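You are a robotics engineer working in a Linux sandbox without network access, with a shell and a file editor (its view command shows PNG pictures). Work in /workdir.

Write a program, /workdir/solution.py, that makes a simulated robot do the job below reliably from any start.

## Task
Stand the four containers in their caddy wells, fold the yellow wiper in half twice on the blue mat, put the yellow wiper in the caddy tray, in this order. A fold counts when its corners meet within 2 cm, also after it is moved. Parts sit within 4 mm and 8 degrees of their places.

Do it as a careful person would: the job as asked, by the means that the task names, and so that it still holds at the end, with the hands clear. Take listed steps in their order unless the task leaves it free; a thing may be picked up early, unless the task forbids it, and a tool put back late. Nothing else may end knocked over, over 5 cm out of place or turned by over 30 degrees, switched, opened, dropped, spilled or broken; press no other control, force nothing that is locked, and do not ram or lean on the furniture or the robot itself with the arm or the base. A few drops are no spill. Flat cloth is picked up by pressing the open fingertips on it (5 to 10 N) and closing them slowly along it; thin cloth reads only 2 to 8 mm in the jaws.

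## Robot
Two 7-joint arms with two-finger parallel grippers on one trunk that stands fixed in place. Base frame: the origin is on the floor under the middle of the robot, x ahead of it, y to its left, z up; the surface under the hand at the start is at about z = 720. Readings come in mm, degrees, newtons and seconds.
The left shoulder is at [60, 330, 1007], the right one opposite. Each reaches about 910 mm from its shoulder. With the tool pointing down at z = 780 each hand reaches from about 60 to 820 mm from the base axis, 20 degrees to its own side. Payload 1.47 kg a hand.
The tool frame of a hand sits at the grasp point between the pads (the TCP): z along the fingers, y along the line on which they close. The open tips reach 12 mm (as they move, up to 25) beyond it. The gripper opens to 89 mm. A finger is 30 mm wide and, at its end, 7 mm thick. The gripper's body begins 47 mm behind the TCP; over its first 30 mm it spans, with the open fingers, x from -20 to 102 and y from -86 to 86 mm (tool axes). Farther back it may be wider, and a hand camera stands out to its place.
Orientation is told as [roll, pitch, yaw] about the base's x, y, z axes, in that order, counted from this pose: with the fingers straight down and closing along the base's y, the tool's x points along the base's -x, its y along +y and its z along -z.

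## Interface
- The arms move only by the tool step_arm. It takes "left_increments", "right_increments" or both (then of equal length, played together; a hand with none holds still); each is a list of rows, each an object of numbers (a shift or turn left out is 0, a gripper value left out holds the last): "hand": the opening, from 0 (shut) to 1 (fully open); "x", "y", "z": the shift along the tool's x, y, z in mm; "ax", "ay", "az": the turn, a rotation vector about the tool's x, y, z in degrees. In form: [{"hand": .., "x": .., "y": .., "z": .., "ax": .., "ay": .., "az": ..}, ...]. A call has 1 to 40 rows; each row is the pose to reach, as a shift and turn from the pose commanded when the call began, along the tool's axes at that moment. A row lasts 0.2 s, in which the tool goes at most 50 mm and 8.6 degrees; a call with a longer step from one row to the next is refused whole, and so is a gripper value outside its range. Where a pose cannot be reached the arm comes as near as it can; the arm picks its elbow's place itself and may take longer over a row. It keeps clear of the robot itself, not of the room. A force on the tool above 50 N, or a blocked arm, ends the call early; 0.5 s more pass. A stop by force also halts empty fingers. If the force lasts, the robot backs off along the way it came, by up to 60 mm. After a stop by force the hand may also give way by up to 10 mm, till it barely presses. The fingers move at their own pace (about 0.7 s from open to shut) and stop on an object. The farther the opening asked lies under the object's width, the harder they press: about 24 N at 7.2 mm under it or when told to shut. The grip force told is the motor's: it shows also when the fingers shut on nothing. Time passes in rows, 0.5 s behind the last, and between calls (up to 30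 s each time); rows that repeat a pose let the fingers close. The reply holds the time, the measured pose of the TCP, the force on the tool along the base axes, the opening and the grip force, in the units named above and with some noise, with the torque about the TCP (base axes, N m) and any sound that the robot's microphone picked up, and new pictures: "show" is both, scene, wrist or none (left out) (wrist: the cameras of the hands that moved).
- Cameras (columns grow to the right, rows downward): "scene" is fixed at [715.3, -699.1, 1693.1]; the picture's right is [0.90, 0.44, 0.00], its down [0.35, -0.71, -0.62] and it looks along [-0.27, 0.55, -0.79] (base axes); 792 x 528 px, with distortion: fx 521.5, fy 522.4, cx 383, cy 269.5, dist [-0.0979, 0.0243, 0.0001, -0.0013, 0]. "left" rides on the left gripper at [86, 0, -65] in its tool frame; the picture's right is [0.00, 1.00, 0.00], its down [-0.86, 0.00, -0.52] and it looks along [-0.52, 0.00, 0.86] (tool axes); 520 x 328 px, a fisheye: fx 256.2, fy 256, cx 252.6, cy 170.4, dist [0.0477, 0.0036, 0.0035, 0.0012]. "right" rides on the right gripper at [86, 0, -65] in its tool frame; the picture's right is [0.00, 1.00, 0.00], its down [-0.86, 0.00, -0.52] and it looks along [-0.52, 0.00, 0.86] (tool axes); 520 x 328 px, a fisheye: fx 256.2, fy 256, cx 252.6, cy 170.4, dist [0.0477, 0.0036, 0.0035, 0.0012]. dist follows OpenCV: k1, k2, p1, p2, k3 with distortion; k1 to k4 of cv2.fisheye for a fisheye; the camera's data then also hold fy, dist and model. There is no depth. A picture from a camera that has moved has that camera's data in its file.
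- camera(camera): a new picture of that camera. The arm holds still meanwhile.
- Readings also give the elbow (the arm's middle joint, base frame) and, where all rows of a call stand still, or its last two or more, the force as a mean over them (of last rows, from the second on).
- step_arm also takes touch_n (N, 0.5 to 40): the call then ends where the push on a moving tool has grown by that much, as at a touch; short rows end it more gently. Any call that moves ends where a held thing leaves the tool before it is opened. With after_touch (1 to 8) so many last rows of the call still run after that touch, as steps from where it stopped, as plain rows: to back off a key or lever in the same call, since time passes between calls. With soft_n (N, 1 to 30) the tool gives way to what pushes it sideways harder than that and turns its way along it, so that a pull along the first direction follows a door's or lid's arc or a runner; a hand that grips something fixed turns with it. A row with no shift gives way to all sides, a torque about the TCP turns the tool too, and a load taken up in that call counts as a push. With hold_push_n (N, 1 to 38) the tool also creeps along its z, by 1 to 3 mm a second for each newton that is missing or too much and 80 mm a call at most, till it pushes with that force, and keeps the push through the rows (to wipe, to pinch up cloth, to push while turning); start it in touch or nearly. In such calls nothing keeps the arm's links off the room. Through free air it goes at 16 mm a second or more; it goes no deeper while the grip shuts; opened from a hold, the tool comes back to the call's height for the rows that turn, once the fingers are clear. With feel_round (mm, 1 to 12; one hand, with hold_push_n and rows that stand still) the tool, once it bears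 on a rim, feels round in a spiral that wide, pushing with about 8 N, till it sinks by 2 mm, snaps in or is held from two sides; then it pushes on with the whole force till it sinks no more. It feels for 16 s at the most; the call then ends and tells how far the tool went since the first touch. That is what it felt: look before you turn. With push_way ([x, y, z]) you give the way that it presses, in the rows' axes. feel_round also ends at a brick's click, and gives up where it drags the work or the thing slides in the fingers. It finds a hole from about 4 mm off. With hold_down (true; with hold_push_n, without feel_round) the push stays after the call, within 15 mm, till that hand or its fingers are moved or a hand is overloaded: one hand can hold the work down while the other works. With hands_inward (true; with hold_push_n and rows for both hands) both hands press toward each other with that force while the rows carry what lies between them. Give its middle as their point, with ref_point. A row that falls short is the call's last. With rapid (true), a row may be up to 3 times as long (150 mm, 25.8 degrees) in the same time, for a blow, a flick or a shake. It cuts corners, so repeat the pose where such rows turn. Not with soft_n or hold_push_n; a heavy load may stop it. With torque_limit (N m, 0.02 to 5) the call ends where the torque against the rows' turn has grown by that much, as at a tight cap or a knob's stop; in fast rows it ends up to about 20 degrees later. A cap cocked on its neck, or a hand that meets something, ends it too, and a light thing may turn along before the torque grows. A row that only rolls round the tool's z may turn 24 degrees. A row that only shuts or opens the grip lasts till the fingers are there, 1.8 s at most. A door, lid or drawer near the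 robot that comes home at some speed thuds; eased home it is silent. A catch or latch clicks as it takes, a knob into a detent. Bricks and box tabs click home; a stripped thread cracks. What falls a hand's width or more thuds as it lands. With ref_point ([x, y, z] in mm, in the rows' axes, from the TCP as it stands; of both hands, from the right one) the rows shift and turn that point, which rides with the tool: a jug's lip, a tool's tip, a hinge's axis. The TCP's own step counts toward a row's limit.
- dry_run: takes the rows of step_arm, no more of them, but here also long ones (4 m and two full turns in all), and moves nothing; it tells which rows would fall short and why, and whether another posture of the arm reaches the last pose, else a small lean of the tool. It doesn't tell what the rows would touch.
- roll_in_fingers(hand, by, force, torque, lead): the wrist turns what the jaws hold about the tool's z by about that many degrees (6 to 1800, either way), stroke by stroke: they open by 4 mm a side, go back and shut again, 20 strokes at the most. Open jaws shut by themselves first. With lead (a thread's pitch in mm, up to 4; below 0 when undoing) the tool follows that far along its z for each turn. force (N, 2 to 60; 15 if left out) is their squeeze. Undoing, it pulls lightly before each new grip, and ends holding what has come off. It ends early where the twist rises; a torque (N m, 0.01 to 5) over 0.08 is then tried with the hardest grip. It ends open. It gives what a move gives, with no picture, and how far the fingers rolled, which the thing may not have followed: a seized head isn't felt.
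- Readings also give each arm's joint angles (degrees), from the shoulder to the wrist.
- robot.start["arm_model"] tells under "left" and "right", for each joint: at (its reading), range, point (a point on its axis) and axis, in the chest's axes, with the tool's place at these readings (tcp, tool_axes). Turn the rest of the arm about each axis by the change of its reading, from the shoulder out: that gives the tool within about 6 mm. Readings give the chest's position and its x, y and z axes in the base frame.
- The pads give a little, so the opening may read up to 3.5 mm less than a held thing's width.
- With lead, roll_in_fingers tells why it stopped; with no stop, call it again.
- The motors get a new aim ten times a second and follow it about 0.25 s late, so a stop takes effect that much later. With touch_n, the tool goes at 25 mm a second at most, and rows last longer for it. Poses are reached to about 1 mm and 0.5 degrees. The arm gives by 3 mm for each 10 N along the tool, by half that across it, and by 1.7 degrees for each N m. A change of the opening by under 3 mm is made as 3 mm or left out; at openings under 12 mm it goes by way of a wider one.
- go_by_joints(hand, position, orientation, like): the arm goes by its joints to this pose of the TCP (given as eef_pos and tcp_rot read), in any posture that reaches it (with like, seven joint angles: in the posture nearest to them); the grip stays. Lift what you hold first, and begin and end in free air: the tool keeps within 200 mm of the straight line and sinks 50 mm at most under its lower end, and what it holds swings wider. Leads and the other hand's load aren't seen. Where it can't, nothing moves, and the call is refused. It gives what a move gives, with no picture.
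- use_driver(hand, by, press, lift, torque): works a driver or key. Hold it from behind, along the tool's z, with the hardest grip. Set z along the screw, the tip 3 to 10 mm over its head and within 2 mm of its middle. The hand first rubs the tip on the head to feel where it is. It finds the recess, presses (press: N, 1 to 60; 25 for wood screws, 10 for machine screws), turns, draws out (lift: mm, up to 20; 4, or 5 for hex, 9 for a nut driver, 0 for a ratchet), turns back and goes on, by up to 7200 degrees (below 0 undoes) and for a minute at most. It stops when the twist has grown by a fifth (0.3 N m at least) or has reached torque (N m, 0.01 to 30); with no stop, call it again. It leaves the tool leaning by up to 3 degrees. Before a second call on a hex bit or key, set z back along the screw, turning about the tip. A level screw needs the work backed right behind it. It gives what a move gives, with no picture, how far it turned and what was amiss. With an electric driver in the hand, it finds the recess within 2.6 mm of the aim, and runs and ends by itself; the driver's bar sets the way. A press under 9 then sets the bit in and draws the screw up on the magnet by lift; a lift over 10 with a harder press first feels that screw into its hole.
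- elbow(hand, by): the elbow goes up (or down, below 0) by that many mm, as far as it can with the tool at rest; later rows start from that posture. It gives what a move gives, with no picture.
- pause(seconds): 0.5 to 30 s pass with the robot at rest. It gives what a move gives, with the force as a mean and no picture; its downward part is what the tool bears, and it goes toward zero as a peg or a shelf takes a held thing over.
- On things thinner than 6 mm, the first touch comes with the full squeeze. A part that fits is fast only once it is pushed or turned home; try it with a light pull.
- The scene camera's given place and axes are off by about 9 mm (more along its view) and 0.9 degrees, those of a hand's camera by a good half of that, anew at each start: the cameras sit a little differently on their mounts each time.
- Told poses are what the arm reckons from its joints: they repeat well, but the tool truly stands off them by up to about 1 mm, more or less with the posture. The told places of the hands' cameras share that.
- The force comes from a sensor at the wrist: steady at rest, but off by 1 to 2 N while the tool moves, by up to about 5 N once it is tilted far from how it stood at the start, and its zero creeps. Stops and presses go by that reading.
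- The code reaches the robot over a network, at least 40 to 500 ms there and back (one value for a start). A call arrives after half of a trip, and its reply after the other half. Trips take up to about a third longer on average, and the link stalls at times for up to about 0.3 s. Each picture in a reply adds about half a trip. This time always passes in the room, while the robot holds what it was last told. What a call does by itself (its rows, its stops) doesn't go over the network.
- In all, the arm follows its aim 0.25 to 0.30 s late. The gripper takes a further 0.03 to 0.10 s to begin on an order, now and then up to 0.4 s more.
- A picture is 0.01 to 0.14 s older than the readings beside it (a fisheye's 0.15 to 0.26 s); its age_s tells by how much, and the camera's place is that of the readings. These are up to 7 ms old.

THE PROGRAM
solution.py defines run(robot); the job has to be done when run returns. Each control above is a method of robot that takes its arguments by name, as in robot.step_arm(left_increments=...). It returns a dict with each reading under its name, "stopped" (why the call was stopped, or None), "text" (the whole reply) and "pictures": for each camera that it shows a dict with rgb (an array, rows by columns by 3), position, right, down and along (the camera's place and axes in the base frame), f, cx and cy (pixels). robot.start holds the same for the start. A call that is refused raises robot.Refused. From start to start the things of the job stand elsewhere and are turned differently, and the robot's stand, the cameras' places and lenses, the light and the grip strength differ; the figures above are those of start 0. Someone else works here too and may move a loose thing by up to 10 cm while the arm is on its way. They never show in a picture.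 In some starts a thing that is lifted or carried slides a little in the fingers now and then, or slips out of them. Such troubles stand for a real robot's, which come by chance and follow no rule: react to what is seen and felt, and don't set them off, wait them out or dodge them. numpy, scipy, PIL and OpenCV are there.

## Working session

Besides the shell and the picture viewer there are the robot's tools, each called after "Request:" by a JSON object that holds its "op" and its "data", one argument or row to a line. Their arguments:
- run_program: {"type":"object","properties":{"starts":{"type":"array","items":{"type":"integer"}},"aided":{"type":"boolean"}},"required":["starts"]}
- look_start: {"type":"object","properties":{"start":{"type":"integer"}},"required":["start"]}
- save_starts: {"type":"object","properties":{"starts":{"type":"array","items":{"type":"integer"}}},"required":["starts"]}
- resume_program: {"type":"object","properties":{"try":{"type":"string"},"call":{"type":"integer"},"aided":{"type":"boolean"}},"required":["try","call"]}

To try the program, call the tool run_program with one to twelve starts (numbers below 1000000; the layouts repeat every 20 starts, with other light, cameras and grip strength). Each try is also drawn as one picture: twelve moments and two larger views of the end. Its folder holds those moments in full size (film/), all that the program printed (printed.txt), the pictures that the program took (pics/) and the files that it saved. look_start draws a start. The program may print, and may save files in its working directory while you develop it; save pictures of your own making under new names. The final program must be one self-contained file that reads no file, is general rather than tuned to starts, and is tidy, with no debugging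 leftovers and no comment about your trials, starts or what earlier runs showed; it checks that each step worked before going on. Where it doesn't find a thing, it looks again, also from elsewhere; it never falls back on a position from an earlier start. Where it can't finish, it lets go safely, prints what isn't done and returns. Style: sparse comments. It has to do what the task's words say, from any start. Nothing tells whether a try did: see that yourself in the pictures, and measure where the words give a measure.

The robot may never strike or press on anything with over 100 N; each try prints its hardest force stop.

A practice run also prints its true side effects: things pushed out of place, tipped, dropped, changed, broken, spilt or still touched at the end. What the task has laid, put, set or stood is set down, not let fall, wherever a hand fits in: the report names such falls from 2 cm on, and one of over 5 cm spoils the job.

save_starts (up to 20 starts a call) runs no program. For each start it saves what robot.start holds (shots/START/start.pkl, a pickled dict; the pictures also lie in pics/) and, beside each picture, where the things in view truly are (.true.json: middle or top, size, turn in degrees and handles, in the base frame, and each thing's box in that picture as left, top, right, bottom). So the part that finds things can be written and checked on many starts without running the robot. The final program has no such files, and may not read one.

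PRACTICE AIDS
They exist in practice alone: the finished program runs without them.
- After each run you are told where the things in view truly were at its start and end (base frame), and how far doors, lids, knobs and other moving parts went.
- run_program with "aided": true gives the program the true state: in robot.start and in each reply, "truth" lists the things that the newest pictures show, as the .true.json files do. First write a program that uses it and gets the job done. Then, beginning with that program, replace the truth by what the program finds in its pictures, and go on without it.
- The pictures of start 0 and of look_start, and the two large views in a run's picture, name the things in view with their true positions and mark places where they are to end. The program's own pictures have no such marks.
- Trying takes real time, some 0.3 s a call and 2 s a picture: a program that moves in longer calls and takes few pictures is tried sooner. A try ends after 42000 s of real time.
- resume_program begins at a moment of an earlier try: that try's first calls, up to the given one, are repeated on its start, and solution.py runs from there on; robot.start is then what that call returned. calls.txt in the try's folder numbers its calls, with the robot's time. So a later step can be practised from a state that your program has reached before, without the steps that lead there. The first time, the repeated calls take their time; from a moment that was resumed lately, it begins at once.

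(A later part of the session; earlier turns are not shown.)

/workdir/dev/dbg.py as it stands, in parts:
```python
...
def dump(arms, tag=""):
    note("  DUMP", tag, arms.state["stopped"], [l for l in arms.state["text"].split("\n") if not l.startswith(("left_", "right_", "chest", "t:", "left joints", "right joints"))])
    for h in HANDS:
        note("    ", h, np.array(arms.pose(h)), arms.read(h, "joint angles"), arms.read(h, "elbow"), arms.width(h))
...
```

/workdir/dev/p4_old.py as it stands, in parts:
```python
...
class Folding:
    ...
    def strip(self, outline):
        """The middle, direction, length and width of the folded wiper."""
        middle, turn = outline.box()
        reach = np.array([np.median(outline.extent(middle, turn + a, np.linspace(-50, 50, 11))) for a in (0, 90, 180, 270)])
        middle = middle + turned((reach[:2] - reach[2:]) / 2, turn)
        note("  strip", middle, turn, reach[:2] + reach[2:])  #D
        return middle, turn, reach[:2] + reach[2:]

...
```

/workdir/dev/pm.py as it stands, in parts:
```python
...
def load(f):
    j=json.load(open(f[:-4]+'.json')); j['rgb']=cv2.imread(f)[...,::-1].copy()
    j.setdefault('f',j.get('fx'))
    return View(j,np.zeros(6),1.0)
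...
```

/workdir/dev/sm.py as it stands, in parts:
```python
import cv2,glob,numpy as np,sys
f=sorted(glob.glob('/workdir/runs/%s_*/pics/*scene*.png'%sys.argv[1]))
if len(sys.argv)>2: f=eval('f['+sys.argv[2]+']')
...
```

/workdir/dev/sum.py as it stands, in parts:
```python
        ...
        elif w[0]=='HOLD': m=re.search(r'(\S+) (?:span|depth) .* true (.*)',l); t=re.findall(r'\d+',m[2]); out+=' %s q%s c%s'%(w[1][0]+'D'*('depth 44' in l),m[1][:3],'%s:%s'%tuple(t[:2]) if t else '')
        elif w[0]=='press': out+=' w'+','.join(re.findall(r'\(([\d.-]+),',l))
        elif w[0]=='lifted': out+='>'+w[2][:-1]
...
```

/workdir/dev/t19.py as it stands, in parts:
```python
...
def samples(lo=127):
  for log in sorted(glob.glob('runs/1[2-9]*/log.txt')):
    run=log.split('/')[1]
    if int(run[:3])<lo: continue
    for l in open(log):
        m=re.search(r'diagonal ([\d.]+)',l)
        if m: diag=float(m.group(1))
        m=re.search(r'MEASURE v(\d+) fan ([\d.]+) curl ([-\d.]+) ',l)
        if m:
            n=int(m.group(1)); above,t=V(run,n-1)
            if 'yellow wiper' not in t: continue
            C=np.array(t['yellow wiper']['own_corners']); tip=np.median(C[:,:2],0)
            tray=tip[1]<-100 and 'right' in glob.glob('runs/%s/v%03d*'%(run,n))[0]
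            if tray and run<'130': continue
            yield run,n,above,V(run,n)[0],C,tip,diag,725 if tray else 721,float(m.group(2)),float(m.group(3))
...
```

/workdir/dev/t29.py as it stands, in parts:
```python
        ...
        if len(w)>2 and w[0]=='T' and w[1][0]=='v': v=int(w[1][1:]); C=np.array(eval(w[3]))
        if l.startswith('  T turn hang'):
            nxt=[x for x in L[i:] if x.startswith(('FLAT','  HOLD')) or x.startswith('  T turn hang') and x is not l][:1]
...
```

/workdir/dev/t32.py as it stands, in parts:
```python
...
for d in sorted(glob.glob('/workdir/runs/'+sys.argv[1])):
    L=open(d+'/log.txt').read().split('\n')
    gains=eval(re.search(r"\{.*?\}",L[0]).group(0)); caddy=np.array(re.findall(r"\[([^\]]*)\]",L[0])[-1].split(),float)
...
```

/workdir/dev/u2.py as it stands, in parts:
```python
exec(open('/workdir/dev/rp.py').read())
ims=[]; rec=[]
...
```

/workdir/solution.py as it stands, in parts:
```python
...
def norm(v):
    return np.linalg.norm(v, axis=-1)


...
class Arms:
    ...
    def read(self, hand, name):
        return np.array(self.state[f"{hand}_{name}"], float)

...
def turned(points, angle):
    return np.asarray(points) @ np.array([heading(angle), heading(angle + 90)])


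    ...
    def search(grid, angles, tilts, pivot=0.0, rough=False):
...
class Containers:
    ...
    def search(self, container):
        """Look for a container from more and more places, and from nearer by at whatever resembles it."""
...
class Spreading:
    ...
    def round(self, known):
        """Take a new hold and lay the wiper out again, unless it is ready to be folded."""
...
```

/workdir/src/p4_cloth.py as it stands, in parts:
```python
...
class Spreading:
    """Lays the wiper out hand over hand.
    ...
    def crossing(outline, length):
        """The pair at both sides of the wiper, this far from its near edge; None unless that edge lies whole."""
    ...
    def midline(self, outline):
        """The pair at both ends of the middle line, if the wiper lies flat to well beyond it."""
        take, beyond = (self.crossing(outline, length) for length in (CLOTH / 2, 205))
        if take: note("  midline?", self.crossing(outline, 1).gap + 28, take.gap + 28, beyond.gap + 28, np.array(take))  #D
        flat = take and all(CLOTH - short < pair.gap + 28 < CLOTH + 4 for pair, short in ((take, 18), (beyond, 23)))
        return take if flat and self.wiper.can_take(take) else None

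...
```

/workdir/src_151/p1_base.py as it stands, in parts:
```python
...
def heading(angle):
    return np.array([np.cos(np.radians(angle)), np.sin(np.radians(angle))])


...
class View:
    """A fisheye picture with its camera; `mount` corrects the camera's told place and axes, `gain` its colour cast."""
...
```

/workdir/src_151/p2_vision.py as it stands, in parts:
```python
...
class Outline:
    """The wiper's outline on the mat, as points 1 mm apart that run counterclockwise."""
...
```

View /workdir/dev/m1.png

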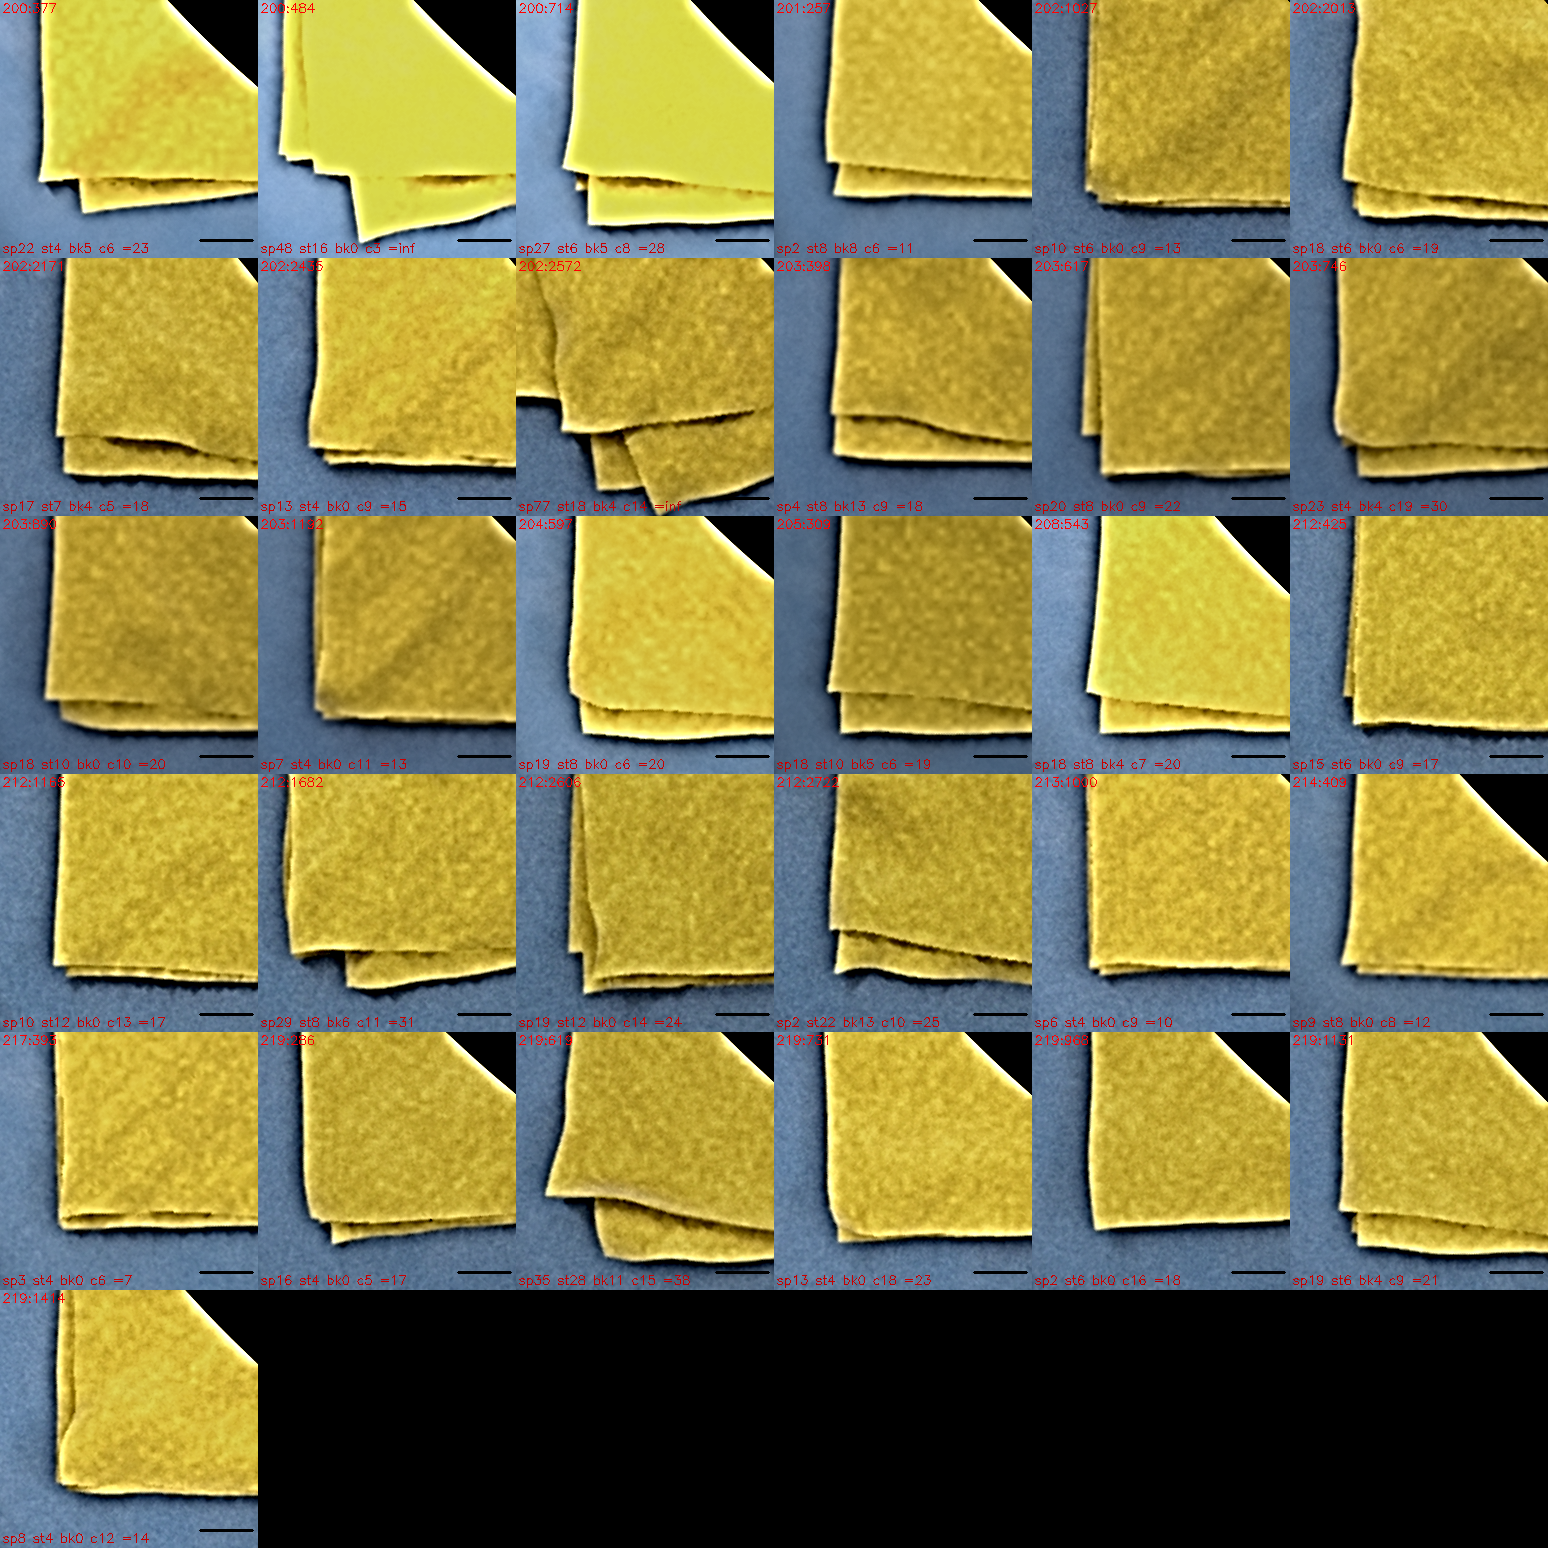

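View /workdir/dev/m.png

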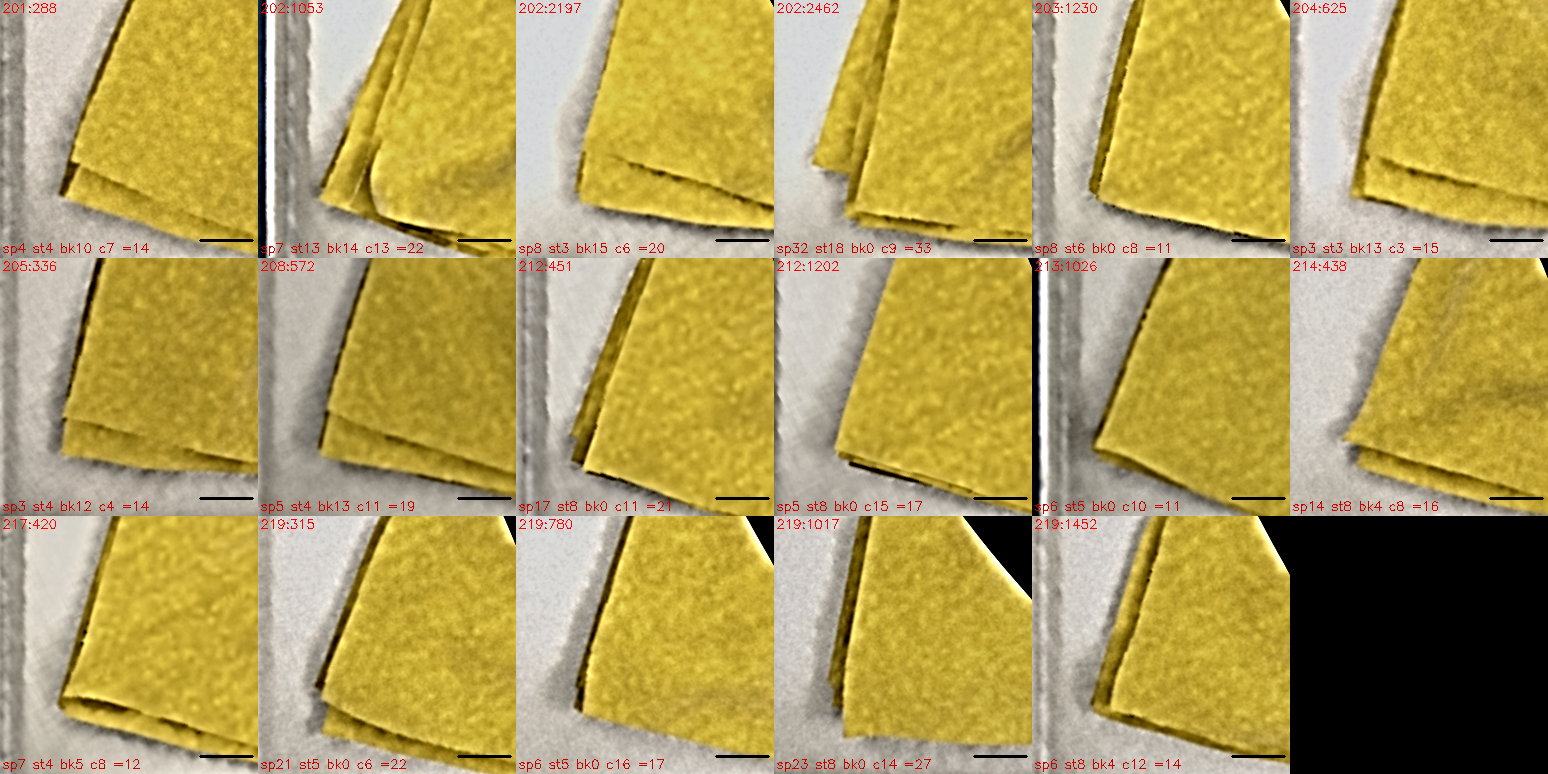

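```bash
cd /workdir && cat > dev/u3.py <<'EOF'
exec(open('/workdir/dev/rp.py').read())
import re
R=[]
for d in sorted(sum((glob.glob('/workdir/runs/%s_*'%r) for r in sys.argv[1:]),[])):
    if not os.path.exists(d+'/log.txt'): continue
    cur=None; last=None; turned_over=False
    for l in open(d+'/log.txt'):
        m=re.match(r'\s+T v(\d+) (\w+) (\[\[.*?\]\]) d',l)
        if 'T turn hang' in l: turned_over=True
        if 'T hang' in l: turned_over=False
        if l.strip().startswith('midline?'): mid=[float(x) for x in re.findall(r'-?[\d.]+',l)]
        if m: last=(int(m[1]),m[2],np.array(eval(m[3]),float))
        if l.startswith('FLAT'): cur=dict(d=d,flat=last[2],mid=mid,to=turned_over,w=[],vf=last[0]); R.append(cur)
        if cur is None: continue
        if l.strip().startswith('rect'): rect=[float(x) for x in re.findall(r'-?[\d.]+',l)]
        if l.strip().startswith('press'): cur['w'].append(','.join(re.findall(r'\(([\d.-]+),',l)))
        if 'LOCAL strip' in l: cur['strip']=last[2]; cur['srect']=rect; cur['vs']=last[0]
        if 'VARIANT' in l: cur['var']=l.split(None,1)[1].strip()
        if 'LOCAL pinched' in l: cur['pinched']=np.array(eval(l[l.index('[['):]),float)
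        if 'PACKET' in l:
            key='packet' if 'packet' not in cur else 'tray' if last[2][:,1].mean()<-100 else 'smoothed'
            cur[key]=last[2]; cur[key+'_d']=float(re.search(r'diagonal ([\d.]+)',l)[1]); cur[key+'_v']=last[0]
        if l.startswith(('REDO','TROUBLE','ROUND')): cur=None
out=[]
for r in R:
    if 'strip' not in r: continue
    S=turned(r['strip'][:,:2]-r['srect'][:2],-r['srect'][2]); outer=r['flat'][:,0]<np.median(r['flat'][:,0]); near=S[:,0]<0
    order=[np.flatnonzero((outer==o)&(near==n)) for o,n in((1,0),(0,0),(0,1),(1,1))]
    if any(len(o)!=1 for o in order): continue
    o=np.concatenate(order); r['o']=o; S=S[o]; r['S']=S
    s='%s %s v%s ord%s | far %s near %s'%(r['d'][-11:].replace('_start','/'),'T' if r['to'] else '-',r.get('var'),''.join(map(str,o)),(S[0]-S[1]).round().astype(int),(S[3]-S[2]).round().astype(int))
    if 'pinched' in r: P=r['pinched'][o]; s+=' | pin %d %d c%d'%(P[0,0]-P[1,0],P[3,0]-P[2,0],P[1,0]+P[2,0])
    for k in('packet','tray'):
        if k in r:
            C=r[k][o]; L=np.c_[turned(C[:,:2]-C[2,:2],135-r[k+'_d']),C[:,2]-720]; r['L'+k]=L
            s+=' | x%s y%s z%s =%d'%(*[str(c.round().astype(int).tolist()).replace(' ','') for c in L.T],norm(C[:,None]-C).max())
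    print(s); out.append(r)
pickle.dump(out,open('/tmp/folds.pkl','wb'))
EOF
python3 dev/u3.py 137 138 142 146; for r in 137 138 142; do diff <(sed -n '/^class Folding/,/^class Packet/p' $(ls -d runs/${r}_*|head -1)/solution.py) <(sed -n '/^class Folding/,/^class Packet/p' runs/146_start56/solution.py) | grep '^<' | cut -c1-170; echo ---; done
```

```text
137/21 T v4.50 ord2301 | far [ 5 -1] near [7 3] | pin 5 12 c2 | x[1,1,0,10] y[1,-2,0,5] z[1,3,5,15] =17
137/22 - v7 ord1032 | far [-2 -1] near [2 2] | pin -3 1 c2 | x[5,2,0,2] y[2,2,0,1] z[1,3,4,7] =6 | x[5,2,0,6] y[4,3,0,2] z[5,7,8,11] =6
137/22 T v4.50 ord3012 | far [-3 -3] near [1 1] | pin -1 1 c-6 | x[20,19,0,14] y[16,16,0,18] z[4,5,1,10] =25
137/22 T v7 ord1230 | far [-6 -2] near [1 2] | pin -14 -2 c2 | x[73,27,0,54] y[67,12,0,73] z[1,1,5,4] =99
137/23 - v4.50 ord3012 | far [ 1 -1] near [5 3] | pin 1 8 c0 | x[10,11,0,18] y[10,9,0,14] z[1,3,1,1] =23
137/24 - v7 ord0123 | far [ 5 14] near [7 6] | pin 3 9 c0 | x[8,4,0,14] y[-3,-6,0,9] z[1,2,8,5] =18
137/24 T v4.50 ord0321 | far [ 5 -1] near [6 3] | pin 4 7 c-1 | x[3,1,0,10] y[1,-3,0,5] z[2,2,4,5] =12 | x[4,2,0,6] y[2,-2,0,1] z[6,7,8,11] =6
137/25 - v4.50 ord0123 | far [ 7 -1] near [8 2] | pin 5 7 c0 | x[2,0,0,8] y[7,5,0,7] z[1,5,16,10] =16
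137/25 T v7 ord0321 | far [3 1] near [4 4] | pin 1 6 c9 | x[17,-5,0,30] y[1,-6,0,28] z[1,1,1,1] =48
137/28 - v7 ord3012 | far [-4  0] near [2 0] | pin -6 1 c4 | x[17,1,0,3] y[6,-5,0,2] z[1,1,1,2] =18 | x[9,-1,0,10] y[8,1,0,4] z[5,6,8,9] =12
137/28 T v4.50 ord2301 | far [ 7 -2] near [6 4] | pin 6 10 c-3 | x[18,18,0,19] y[11,9,0,9] z[1,3,2,15] =25
137/31 T v4.50 ord0321 | far [-2 -7] near [6 5] | pin -4 10 c5 | x[4,2,0,11] y[4,0,0,2] z[1,2,3,7] =11 | x[3,1,0,11] y[4,0,0,2] z[5,6,8,12] =11
137/33 T v4.50 ord0123 | far [11 -1] near [12  4] | pin 7 9 c3 | x[11,3,0,25] y[11,-6,0,19] z[1,2,3,9] =34
137/37 T v4.50 ord2301 | far [ 5 -1] near [5 6] | pin 0 11 c3 | x[5,2,0,12] y[4,2,0,8] z[1,5,10,4] =15
137/37 - vNone ord2103 | far [ 31 161] near [ 4 49]
138/20 T v7 ord1230 | far [-3 -3] near [2 0] | pin -3 1 c5 | x[3,2,0,4] y[0,2,0,1] z[1,2,4,9] =8 | x[4,1,0,3] y[3,3,0,2] z[5,6,7,15] =10
138/20 T v4.50 ord3012 | far [0 0] near [-1  2] | pin -3 11 c-4 | x[11,4,0,12] y[18,12,0,11] z[1,2,8,5] =21
138/26 T v7 ord1032 | far [-1 -1] near [5 0] | pin -12 4 c3 | x[10,-7,0,8] y[0,-9,0,-8] z[1,1,5,26] =29
138/27 T v4.50 ord1032 | far [-2 -1] near [ 3 -2] | pin -4 3 c1 | x[5,2,0,6] y[2,3,0,-2] z[1,2,4,19] =18 | x[3,1,0,6] y[4,4,0,-2] z[5,7,8,21] =17
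138/27 T v7 ord0321 | far [ 4 -1] near [8 4] | pin 3 11 c-1 | x[9,4,0,15] y[6,2,0,8] z[1,1,2,18] =23
138/30 T v7 ord2103 | far [ 5 -1] near [5 4] | pin 1 9 c4 | x[19,6,0,28] y[1,-12,0,19] z[1,1,1,1] =38
138/30 T v4.50 ord2301 | far [ 7 -2] near [10  2] | pin 5 13 c-3 | x[4,0,0,15] y[-2,-5,0,5] z[1,3,9,4] =18
138/32 T v7 ord3012 | far [-1 -4] near [ 2 -1] | pin 0 11 c2 | x[7,6,0,5] y[-10,-7,0,3] z[1,2,3,7] =14 | x[6,7,0,13] y[-3,-4,0,1] z[5,7,7,16] =15
138/33 T v4.50 ord3210 | far [-1 -1] near [ 8 -6] | pin 0 8 c3 | x[28,28,0,31] y[27,28,0,24] z[3,5,1,21] =44
138/34 - v7 ord3012 | far [-4  0] near [1 1] | pin -5 1 c11 | x[7,3,0,0] y[2,-1,0,4] z[1,1,2,4] =7 | x[3,1,0,-1] y[3,1,0,1] z[5,6,7,9] =6
138/34 T v4.50 ord3210 | far [-7  1] near [-3 -6] | pin -11 -4 c4 | x[17,0,0,4] y[9,1,0,-1] z[2,2,8,9] =20
138/34 T v7 ord1032 | far [0 1] near [2 4] | pin -5 1 c-3 | x[65,8,0,3] y[-17,-3,0,4] z[5,1,7,7] =67 | x[44,6,0,4] y[-4,0,0,1] z[11,5,14,14] =44
138/36 T v7 ord1032 | far [-1 -1] near [ 5 -1] | pin -13 5 c5 | x[19,2,0,7] y[20,13,0,5] z[3,1,5,18] =27
138/38 T v7 ord1032 | far [-3 -3] near [2 1] | pin -6 2 c2 | x[9,-9,0,0] y[1,-7,0,0] z[3,1,2,8] =19 | x[9,-3,0,-1] y[4,-2,0,-1] z[8,5,7,11] =13
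138/39 T v4.50 ord2103 | far [ 3 -3] near [6 5] | pin 2 8 c-2 | x[9,4,0,13] y[4,2,0,10] z[2,2,2,9] =17
138/39 T v7 ord2301 | far [5 0] near [6 4] | pin 5 6 c3 | x[1,1,0,9] y[5,2,0,5] z[1,3,13,14] =15 | x[-1,1,0,11] y[9,5,0,4] z[6,8,18,18] =18
142/41 - v5.50 ord0123 | far [ 3 -2] near [5 2] | pin 3 17 c4 | x[5,2,0,14] y[-1,-4,0,7] z[1,4,6,7] =16 | x[3,0,0,15] y[1,-3,0,4] z[5,8,10,11] =17
142/41 T v7 ord0321 | far [-3 -4] near [19 -9] | pin -1 20 c3 | x[4,2,0,29] y[2,5,0,-12] z[5,7,8,37] =43
142/41 T vNone ord1032 | far [-18  14] near [-11  -6]
142/42 - v7 ord1032 | far [-6  1] near [-3  2] | pin -11 -4 c2 | x[21,3,0,3] y[11,2,0,4] z[7,1,4,11] =23
142/43 T v5.50 ord3210 | far [-1  1] near [1 1] | pin -1 1 c0 | x[2,1,0,3] y[1,1,0,1] z[1,2,6,7] =6 | x[0,-1,0,5] y[8,5,0,1] z[7,10,15,14] =11
142/44 - v7 ord0123 | far [11 -1] near [11  6] | pin 4 8 c1 | x[34,7,0,55] y[10,-24,0,35] z[1,1,3,1] =75
142/45 T v5.50 ord1032 | far [-5 -6] near [1 1] | pin -9 19 c-1 | x[12,0,0,10] y[12,5,0,11] z[1,1,6,20] =22
142/46 - v7 ord3012 | far [-3 -1] near [0 1] | pin -3 0 c9 | x[4,1,0,1] y[0,0,0,3] z[1,2,4,5] =5 | x[4,2,0,3] y[3,4,0,1] z[5,6,8,10] =6
142/46 T v5.50 ord1230 | far [-3  0] near [2 2] | pin -6 6 c-2 | x[11,1,0,4] y[4,1,0,5] z[1,3,4,4] =12 | x[7,2,0,0] y[8,6,0,0] z[5,9,9,11] =12
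142/47 T v5.50 ord3012 | far [-1 -1] near [1 3] | pin 0 3 c-2 | x[4,4,0,1] y[-14,-14,0,2] z[1,3,1,7] =17 | x[3,2,0,0] y[-12,-13,0,1] z[5,6,6,14] =16
142/47 T v7 ord2301 | far [4 1] near [5 4] | pin 3 7 c4 | x[3,1,0,11] y[3,-2,0,6] z[1,2,10,7] =13 | x[2,1,0,11] y[6,1,0,2] z[5,8,15,13] =12
142/48 T v7 ord2301 | far [ 5 -1] near [5 3] | pin 4 17 c3 | x[5,4,0,16] y[1,-1,0,7] z[1,3,5,12] =18
142/49 T v5.50 ord2301 | far [ 8 -2] near [5 3] | pin 6 10 c1 | x[5,3,0,12] y[-2,-6,0,3] z[1,2,5,6] =13 | x[-6,0,0,17] y[-3,-5,0,0] z[6,8,10,10] =23
142/51 T v5.50 ord3012 | far [-1 -1] near [1 2] | pin -1 2 c-4 | x[23,23,0,16] y[18,20,0,16] z[1,2,1,10] =30
142/51 - v7 ord2103 | far [8 0] near [13 -2] | pin 5 15 c-5 | x[19,20,0,23] y[11,7,0,7] z[2,5,1,21] =31
146/56 - v6 ord0123 | far [3 3] near [7 1] | pin 0 8 c-3 | x[18,17,0,11] y[14,9,0,1] z[1,2,7,8] =23
146/56 T v6 ord2103 | far [ 5 -2] near [7 1] | pin 4 12 c-5 | x[6,2,0,16] y[2,-3,0,7] z[1,3,5,9] =17
146/57 - v6 ord0123 | far [ 4 -2] near [7 3] | pin 4 9 c0 | x[4,2,0,13] y[-5,-7,0,5] z[1,5,5,6] =16 | x[2,0,0,15] y[-2,-5,0,3] z[5,9,10,13] =16
146/57 - v6 ord0123 | far [7 0] near [9 1] | pin 4 12 c-3 | x[5,3,0,12] y[0,-4,0,6] z[1,6,9,9] =13 | x[-3,0,0,16] y[0,-3,0,3] z[5,11,13,12] =20
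146/57 T v6 ord3210 | far [ 0 -2] near [2 0] | pin -1 2 c6 | x[3,1,0,6] y[-1,0,0,1] z[1,4,6,7] =7 | x[1,0,0,8] y[5,4,0,3] z[5,9,13,12] =10
146/58 - vNone ord3012 | far [-20  27] near [-15  -1]
146/58 T v6 ord2103 | far [ 8 -1] near [17 -1] | pin 6 19 c-8 | x[15,14,0,21] y[10,6,0,0] z[1,3,8,24] =26
146/59 T v6 ord3012 | far [-2 -2] near [3 0] | pin -2 2 c-7 | x[26,24,0,20] y[17,18,0,17] z[1,5,1,6] =30
146/59 T v6 ord3210 | far [-4  1] near [0 1] | pin -3 -1 c-6 | x[7,4,0,2] y[3,8,0,0] z[1,6,6,8] =9 | x[3,-1,0,1] y[9,8,0,0] z[6,11,10,12] =10
146/59 T v6 ord2301 | far [ 4 -6] near [8 3] | pin 2 11 c2 | x[4,1,0,14] y[-2,-4,0,4] z[1,2,3,8] =16 | x[1,-2,0,15] y[0,-5,0,1] z[6,7,8,12] =18
146/60 - vNone ord0123 | far [11 -1] near [15 17]
146/60 T v6 ord3012 | far [-3  1] near [3 0] | pin -2 8 c8 | x[2,1,0,6] y[8,6,0,2] z[1,2,7,15] =15 | x[4,1,0,4] y[16,15,0,3] z[5,6,11,17] =18
146/61 T vNone ord3012 | far [-9 12] near [-2 -4]
146/61 T v6 ord3210 | far [0 1] near [2 3] | pin 0 7 c10 | x[2,4,0,14] y[6,5,0,13] z[1,9,16,12] =19
146/62 T v6 ord1032 | far [-4  1] near [2 1] | pin -3 3 c-17 | x[24,9,0,-2] y[15,11,0,0] z[3,1,3,10] =30
146/62 T v6 ord0321 | far [ 5 -1] near [6 7] | pin 2 6 c-3 | x[15,14,0,14] y[11,10,0,11] z[5,6,5,8] =18
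146/63 - v6 ord1230 | far [-7  0] near [-4 -1] | pin -9 -3 c6 | x[14,-4,0,3] y[8,1,0,2] z[1,3,12,21] =23
---
---
---
```

```bash
cd /workdir && cat > dev/u4.py <<'EOF'
exec(open('/workdir/dev/rp.py').read())
R=pickle.load(open('/tmp/folds.pkl','rb'))
def vload(d,n):
    f=glob.glob(d+'/v%03d_*.pkl'%n)[0]; p,m,t=pickle.load(open(f,'rb')); b=pickle.load(open(d+'/bench.pkl','rb')); h=f.split('_')[-1][:-4]
    return View(p,m,b[4][h] if len(b)>4 else 1.0),b[1]-205
rows=[]
for r in R:
    o=r['o']; F=r['flat'][o][:,:2]   # 1 far-left? 
    v,near=vload(r['d'],r['vf']); O=Outline(v,F.mean(0),near)
    cs=[Spreading.crossing(O,l) for l in (12,80,148,200)]
    if not cs[0]: continue
    base=cs[0].line
    sh=[(np.array(c[:2])-cs[0][:2])@heading(base) for c in cs[1:]]
    S=r['S']; k=((S[0]-S[1])[0]+(S[3]-S[2])[0])/2
    # shading anisotropy
    g=O.shade-cv2.GaussianBlur(O.shade,(0,0),14); g=cv2.GaussianBlur(g,(0,0),3); gx,gy=np.gradient(g); m=(O.depth>30)&(np.arange(len(g))[:,None]+O.origin[0]<O.middle[0]+50)
    an=2*(gx*gy)[m].mean()/((gx**2+gy**2)[m].mean())
    rows.append((o[0]%2,r['to'],'%s ord%s k%5.1f | line %5.1f mid-line %4.1f shear %s diag %5.1f aniso %5.2f | %s | %s'%(r['d'][-11:],''.join(map(str,o)),k,base-90,cs[2].line-base,np.array(sh),norm(F[0]-F[2])-norm(F[1]-F[3]),an,' '.join(r['w'][:5]),(r['Lpacket'][:,0].round().astype(int) if 'Lpacket' in r else ''))))
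for x in sorted(rows): print(x[0],'T' if x[1] else '-',x[2])
EOF
python3 dev/u4.py
```

```text
0 - 137_start24 ord0123 k  6.1 | line   7.0 mid-line  0.2 shear [-1.1 -2.9 -4.6] diag  12.1 aniso  0.31 | 2.6,2.6 7.7,7.0 | [ 8  4  0 14]
0 - 137_start25 ord0123 k  7.3 | line   9.8 mid-line -0.2 shear [-2.5 -3.9 -5.4] diag  10.6 aniso  0.09 | 2.6,2.6 7.0,3.5 | [2 0 0 8]
0 - 137_start37 ord2103 k 17.5 | line  -1.0 mid-line -0.2 shear [-3.1 -4.  -9.8] diag  84.0 aniso  0.24 | 3.2,2.4 | 
0 - 142_start41 ord0123 k  3.6 | line  -5.1 mid-line  0.2 shear [-0.1 -0.3  1.3] diag   6.6 aniso  0.39 | 2.5,2.5 5.0,4.0 4.3 | [ 5  2  0 14]
0 - 142_start44 ord0123 k 11.2 | line   3.1 mid-line  0.2 shear [-2.2 -4.4 -7.2] diag  16.0 aniso  0.51 | 2.3,2.3 10.8,3.6 9.5,4.0 10.8,11.2 | [34  7  0 55]
0 - 142_start51 ord2103 k 10.6 | line  -0.2 mid-line -0.1 shear [-1.9 -1.7 -1.1] diag   4.0 aniso  0.14 | 2.4,2.4 6.5,3.6 | [19 20  0 23]
0 - 146_start56 ord0123 k  4.9 | line  -3.0 mid-line  0.0 shear [-2.  -2.1 -3. ] diag  -3.2 aniso  0.31 | 2.6,2.6 3.8,4.8 | [18 17  0 11]
0 - 146_start57 ord0123 k  5.2 | line  -2.0 mid-line  0.2 shear [-0.2 -0.7 -0.7] diag   3.0 aniso -0.02 | 5.1,2.4 2.7,2.7 8.2,5.4 4.1 | [ 4  2  0 13]
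0 - 146_start57 ord0123 k  8.2 | line   7.4 mid-line -0.0 shear [-0.9 -3.6 -3.5] diag  27.5 aniso  0.04 | 2.4,2.4 5.1,3.7 8.2 | [ 5  3  0 12]
0 - 146_start60 ord0123 k 12.9 | line   5.4 mid-line -0.0 shear [-2.8 -3.9 -5.2] diag  10.6 aniso  0.30 | 2.5,2.8 | 
0 T 137_start21 ord2301 k  5.8 | line  -0.0 mid-line  0.1 shear [-0.1 -0.1 -0.4] diag   6.5 aniso  0.08 | 2.4,2.4 6.0,3.9 | [ 1  1  0 10]
0 T 137_start24 ord0321 k  5.3 | line  -0.5 mid-line -0.2 shear [-1.4 -2.3 -2.3] diag   8.9 aniso  0.16 | 2.9,2.9 7.7,6.1 4.5 | [ 3  1  0 10]
0 T 137_start25 ord0321 k  3.7 | line   0.9 mid-line -0.2 shear [-0.8 -0.8 -0.6] diag   0.3 aniso -0.02 | 2.6,2.6 8.0,6.4 10.2,4.5 10.9,5.8 | [17 -5  0 30]
0 T 137_start28 ord2301 k  6.3 | line   0.9 mid-line -0.0 shear [-0.1  1.3  1.1] diag   1.6 aniso -0.05 | 2.4,2.4 4.3,3.6 | [18 18  0 19]
0 T 137_start31 ord0321 k  1.9 | line   2.7 mid-line  0.1 shear [-1.2 -0.9 -2.7] diag -12.1 aniso  0.20 | 2.4,2.4 4.4,4.4 5.3 | [ 4  2  0 11]
0 T 137_start33 ord0123 k 11.5 | line  -0.4 mid-line  0.1 shear [-2.5 -3.5 -4.1] diag  21.6 aniso  0.14 | 2.3,2.3 10.7,3.6 10.7,4.4 10.7,4.0 | [11  3  0 25]
0 T 137_start37 ord2301 k  5.1 | line  -2.2 mid-line  0.1 shear [-0.5 -0.5 -2. ] diag  25.4 aniso  0.47 | 2.4,2.4 8.0,3.6 5.3,3.6 | [ 5  2  0 12]
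0 T 138_start27 ord0321 k  6.0 | line   6.1 mid-line  0.0 shear [ 0.2 -1.8 -3.4] diag -19.7 aniso  0.28 | 2.3,2.7 8.4,3.6 | [ 9  4  0 15]
0 T 138_start30 ord2103 k  5.0 | line   6.4 mid-line  0.0 shear [-2.1 -4.  -5.9] diag -24.6 aniso  0.24 | 4.0,2.9 2.9,2.9 11.2,5.6 11.2,4.5 10.9,6.7 | [19  6  0 28]
0 T 138_start30 ord2301 k  8.2 | line   5.8 mid-line -0.0 shear [-0.9 -2.3 -3.1] diag -12.7 aniso  0.24 | 2.4,6.1 2.9,2.9 4.5,5.6 | [ 4  0  0 15]
0 T 138_start39 ord2103 k  4.3 | line  -1.5 mid-line -0.1 shear [ 0.2 -0.4 -1.2] diag   8.0 aniso  0.48 | 2.4,2.4 8.0,3.8 | [ 9  4  0 13]
0 T 138_start39 ord2301 k  5.5 | line   0.8 mid-line  0.2 shear [-1.  -1.4 -0.9] diag   5.9 aniso  0.03 | 2.4,2.4 8.4,6.6 4.9 | [1 1 0 9]
0 T 142_start41 ord0321 k  7.9 | line   3.7 mid-line -0.1 shear [-1.2 -2.2 -2.9] diag -16.8 aniso  0.38 | 2.5,2.5 5.0,4.3 | [ 4  2  0 29]
0 T 142_start47 ord2301 k  4.6 | line   2.2 mid-line -0.1 shear [-1.1 -1.2 -0.6] diag  -1.4 aniso  0.41 | 2.5,2.5 5.2,5.2 4.0 | [ 3  1  0 11]
0 T 142_start48 ord2301 k  4.8 | line   0.1 mid-line  0.1 shear [0.3 0.6 0.4] diag   6.6 aniso  0.02 | 2.3,3.2 5.2,4.4 | [ 5  4  0 16]
0 T 142_start49 ord2301 k  6.3 | line  -0.6 mid-line  0.1 shear [-0.8 -2.1 -7.6] diag  19.4 aniso  0.22 | 2.3,2.3 5.0,4.0 4.3 | [ 5  3  0 12]
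0 T 146_start56 ord2103 k  6.1 | line   2.2 mid-line -0.1 shear [-1.5 -0.7 -2. ] diag   9.4 aniso  0.33 | 2.6,2.6 12.2,6.7 11.5,6.1 8.3,4.8 | [ 6  2  0 16]
0 T 146_start58 ord2103 k 12.6 | line   0.9 mid-line -0.1 shear [ -3.1  -5.1 -10. ] diag  28.8 aniso  0.32 | 2.3,2.3 7.2,4.2 | [15 14  0 21]
0 T 146_start59 ord2301 k  5.9 | line   2.0 mid-line -0.1 shear [-0.9 -1.2 -2.3] diag   4.3 aniso  0.31 | 2.8,2.5 10.5,4.0 5.2,5.2 6.8 | [ 4  1  0 14]
0 T 146_start62 ord0321 k  5.2 | line   0.6 mid-line  0.1 shear [ 0.2 -0.  -0.6] diag  17.5 aniso  0.23 | 2.4,2.4 6.4,3.5 | [15 14  0 14]
1 - 137_start22 ord1032 k  0.1 | line  -2.2 mid-line -0.1 shear [-1.  -1.3 -1.4] diag -18.4 aniso -0.04 | 2.3,2.3 5.6,4.3 4.3 | [5 2 0 2]
1 - 137_start23 ord3012 k  2.8 | line  -5.1 mid-line  0.2 shear [-1.5 -1.8 -0.9] diag  15.7 aniso -0.11 | 2.5,2.5 12.0,3.6 12.9,4.5 9.5,3.6 | [10 11  0 18]
1 - 137_start28 ord3012 k -1.1 | line -10.7 mid-line -0.1 shear [1.7 3.6 4.6] diag -13.9 aniso  0.03 | 2.4,2.4 6.0,3.6 5.5 | [17  1  0  3]
1 - 138_start34 ord3012 k -1.5 | line  -5.6 mid-line -0.2 shear [1.7 3.3 4.1] diag   1.9 aniso  0.16 | 2.4,2.4 4.8,3.6 4.3 | [7 3 0 0]
1 - 142_start42 ord1032 k -4.3 | line  -9.4 mid-line -0.3 shear [ 2.8  8.2 11.8] diag -30.3 aniso -0.39 | 2.3,2.3 4.4,6.4 | [21  3  0  3]
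1 - 142_start46 ord3012 k -1.6 | line  -6.7 mid-line -0.0 shear [1.  1.  1.1] diag -12.6 aniso -0.12 | 2.5,2.5 5.2,3.5 4.8 | [4 1 0 1]
1 - 146_start58 ord3012 k-17.4 | line  -6.8 mid-line -0.0 shear [2.8 2.8 3.4] diag  -4.1 aniso -0.06 | 5.7,2.3 2.7,2.7 | 
1 - 146_start63 ord1230 k -5.7 | line  -8.2 mid-line  0.1 shear [1.7 3.9 6.5] diag -39.2 aniso -0.45 | 2.3,7.1 3.1,2.7 10.7,5.2 7.1,5.7 | [14 -4  0  3]
1 T 137_start22 ord1230 k -2.5 | line  -3.6 mid-line  0.1 shear [3.8 3.4 4.4] diag -16.3 aniso -0.03 | 2.3,2.3 11.9,4.3 7.6,2.6 11.9,3.6 | [73 27  0 54]
1 T 137_start22 ord3012 k -0.8 | line   2.0 mid-line -0.2 shear [2.6 2.9 3.1] diag -11.2 aniso -0.12 | 2.3,2.3 4.0,4.0 | [20 19  0 14]
1 T 138_start20 ord1230 k -0.4 | line  -0.7 mid-line  0.2 shear [1.5 1.8 2.9] diag  -5.1 aniso -0.14 | 2.4,2.4 6.4,4.1 3.2 | [3 2 0 4]
1 T 138_start20 ord3012 k -0.3 | line   0.8 mid-line -0.1 shear [2.1 2.5 4. ] diag -25.5 aniso -0.38 | 2.4,2.4 5.2,3.2 6.0,4.3 | [11  4  0 12]
1 T 138_start26 ord1032 k  2.0 | line   2.5 mid-line  0.0 shear [-0.2 -0.2 -0.4] diag -11.2 aniso -0.01 | 2.2,2.2 4.1,4.1 | [10 -7  0  8]
1 T 138_start27 ord1032 k  0.3 | line   1.3 mid-line  0.2 shear [2.5 3.  4. ] diag -14.5 aniso  0.03 | 2.3,2.3 5.7,4.0 2.7 | [5 2 0 6]
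1 T 138_start32 ord3012 k  0.4 | line  -1.2 mid-line -0.1 shear [ 0.4 -0.2 -0.6] diag   0.5 aniso -0.01 | 2.5,2.5 4.8,4.0 4.5 | [7 6 0 5]
1 T 138_start33 ord3210 k  3.4 | line  -4.9 mid-line  0.2 shear [1.8 1.8 2.7] diag  25.0 aniso -0.14 | 2.3,2.3 5.7,3.6 | [28 28  0 31]
1 T 138_start34 ord1032 k  1.0 | line  -2.5 mid-line -0.0 shear [1.5 1.6 1.9] diag  -3.6 aniso -0.10 | 2.4,2.4 7.9,8.4 4.3 | [65  8  0  3]
1 T 138_start34 ord3210 k -5.2 | line  -1.0 mid-line -0.1 shear [ 1.2 -0.  -0.1] diag  -7.3 aniso  0.00 | 2.4,4.3 2.9,2.9 5.3,6.0 | [17  0  0  4]
1 T 138_start36 ord1032 k  1.8 | line   1.1 mid-line -0.0 shear [1.8 1.9 2.9] diag  -3.6 aniso -0.04 | 2.2,2.2 4.8,3.7 | [19  2  0  7]
1 T 138_start38 ord1032 k -0.2 | line  -6.1 mid-line -0.2 shear [1.4 3.  3.7] diag  16.9 aniso -0.19 | 2.6,2.6 5.6,4.0 5.0 | [ 9 -9  0  0]
1 T 142_start41 ord1032 k-14.4 | line  -2.7 mid-line  0.1 shear [4.7 6.4 9.4] diag  -3.3 aniso -0.30 | 7.9,4.3 2.5,2.9 | 
1 T 142_start43 ord3210 k  0.2 | line  -4.8 mid-line -0.2 shear [2.7 3.  4.9] diag   5.6 aniso -0.20 | 2.4,2.4 5.6,4.1 4.4 | [2 1 0 3]
1 T 142_start45 ord1032 k -2.1 | line  -0.5 mid-line -0.1 shear [1.6 3.3 5. ] diag  -5.3 aniso -0.12 | 2.4,2.4 5.3,4.1 | [12  0  0 10]
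1 T 142_start46 ord1230 k -0.4 | line  -1.6 mid-line -0.0 shear [1.4 1.8 1.8] diag   4.1 aniso -0.25 | 2.5,2.5 6.0,3.5 4.8 | [11  1  0  4]
1 T 142_start47 ord3012 k -0.3 | line   0.2 mid-line -0.1 shear [0.9 1.6 2.1] diag -10.0 aniso -0.04 | 2.5,2.5 10.5,2.8 4.8,3.5 5.2 | [4 4 0 1]
1 T 142_start51 ord3012 k  0.1 | line  -0.2 mid-line -0.0 shear [ 0.4 -0.5 -1.2] diag  -0.2 aniso -0.01 | 2.4,2.4 5.2,6.0 | [23 23  0 16]
1 T 146_start57 ord3210 k  0.8 | line  -3.2 mid-line -0.2 shear [-0.8  0.5  0.8] diag  26.5 aniso -0.22 | 2.4,4.8 2.7,3.7 7.1,5.4 6.8 | [3 1 0 6]
1 T 146_start59 ord3012 k  0.4 | line  -1.5 mid-line -0.1 shear [ 0.4 -0.5 -0.2] diag  -1.7 aniso  0.00 | 2.5,3.5 4.0,4.8 | [26 24  0 20]
1 T 146_start59 ord3210 k -1.9 | line   1.6 mid-line -0.2 shear [1.  1.8 1.4] diag  -7.3 aniso -0.14 | 3.2,3.2 4.8,5.5 4.5 | [7 4 0 2]
1 T 146_start60 ord3012 k  0.1 | line  -1.7 mid-line  0.0 shear [-0.4 -0.9 -1.4] diag   1.5 aniso -0.09 | 2.5,2.8 5.9,9.2 6.7,4.5 8.7 | [2 1 0 6]
1 T 146_start61 ord3012 k -5.3 | line  -3.8 mid-line -0.2 shear [0.6 1.6 2.3] diag  15.1 aniso  0.00 | 6.8,2.3 4.4,2.9 2.9,2.9 | 
1 T 146_start61 ord3210 k  0.9 | line  -1.6 mid-line  0.2 shear [2.  2.5 2.6] diag -11.6 aniso -0.06 | 2.3,2.3 13.3,4.7 3.9,4.4 | [ 2  4  0 14]
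1 T 146_start62 ord1032 k -0.9 | line  -0.3 mid-line -0.0 shear [ 0.3 -0.4 -1.2] diag -17.1 aniso -0.09 | 2.4,2.4 4.8,4.0 | [24  9  0 -2]
```

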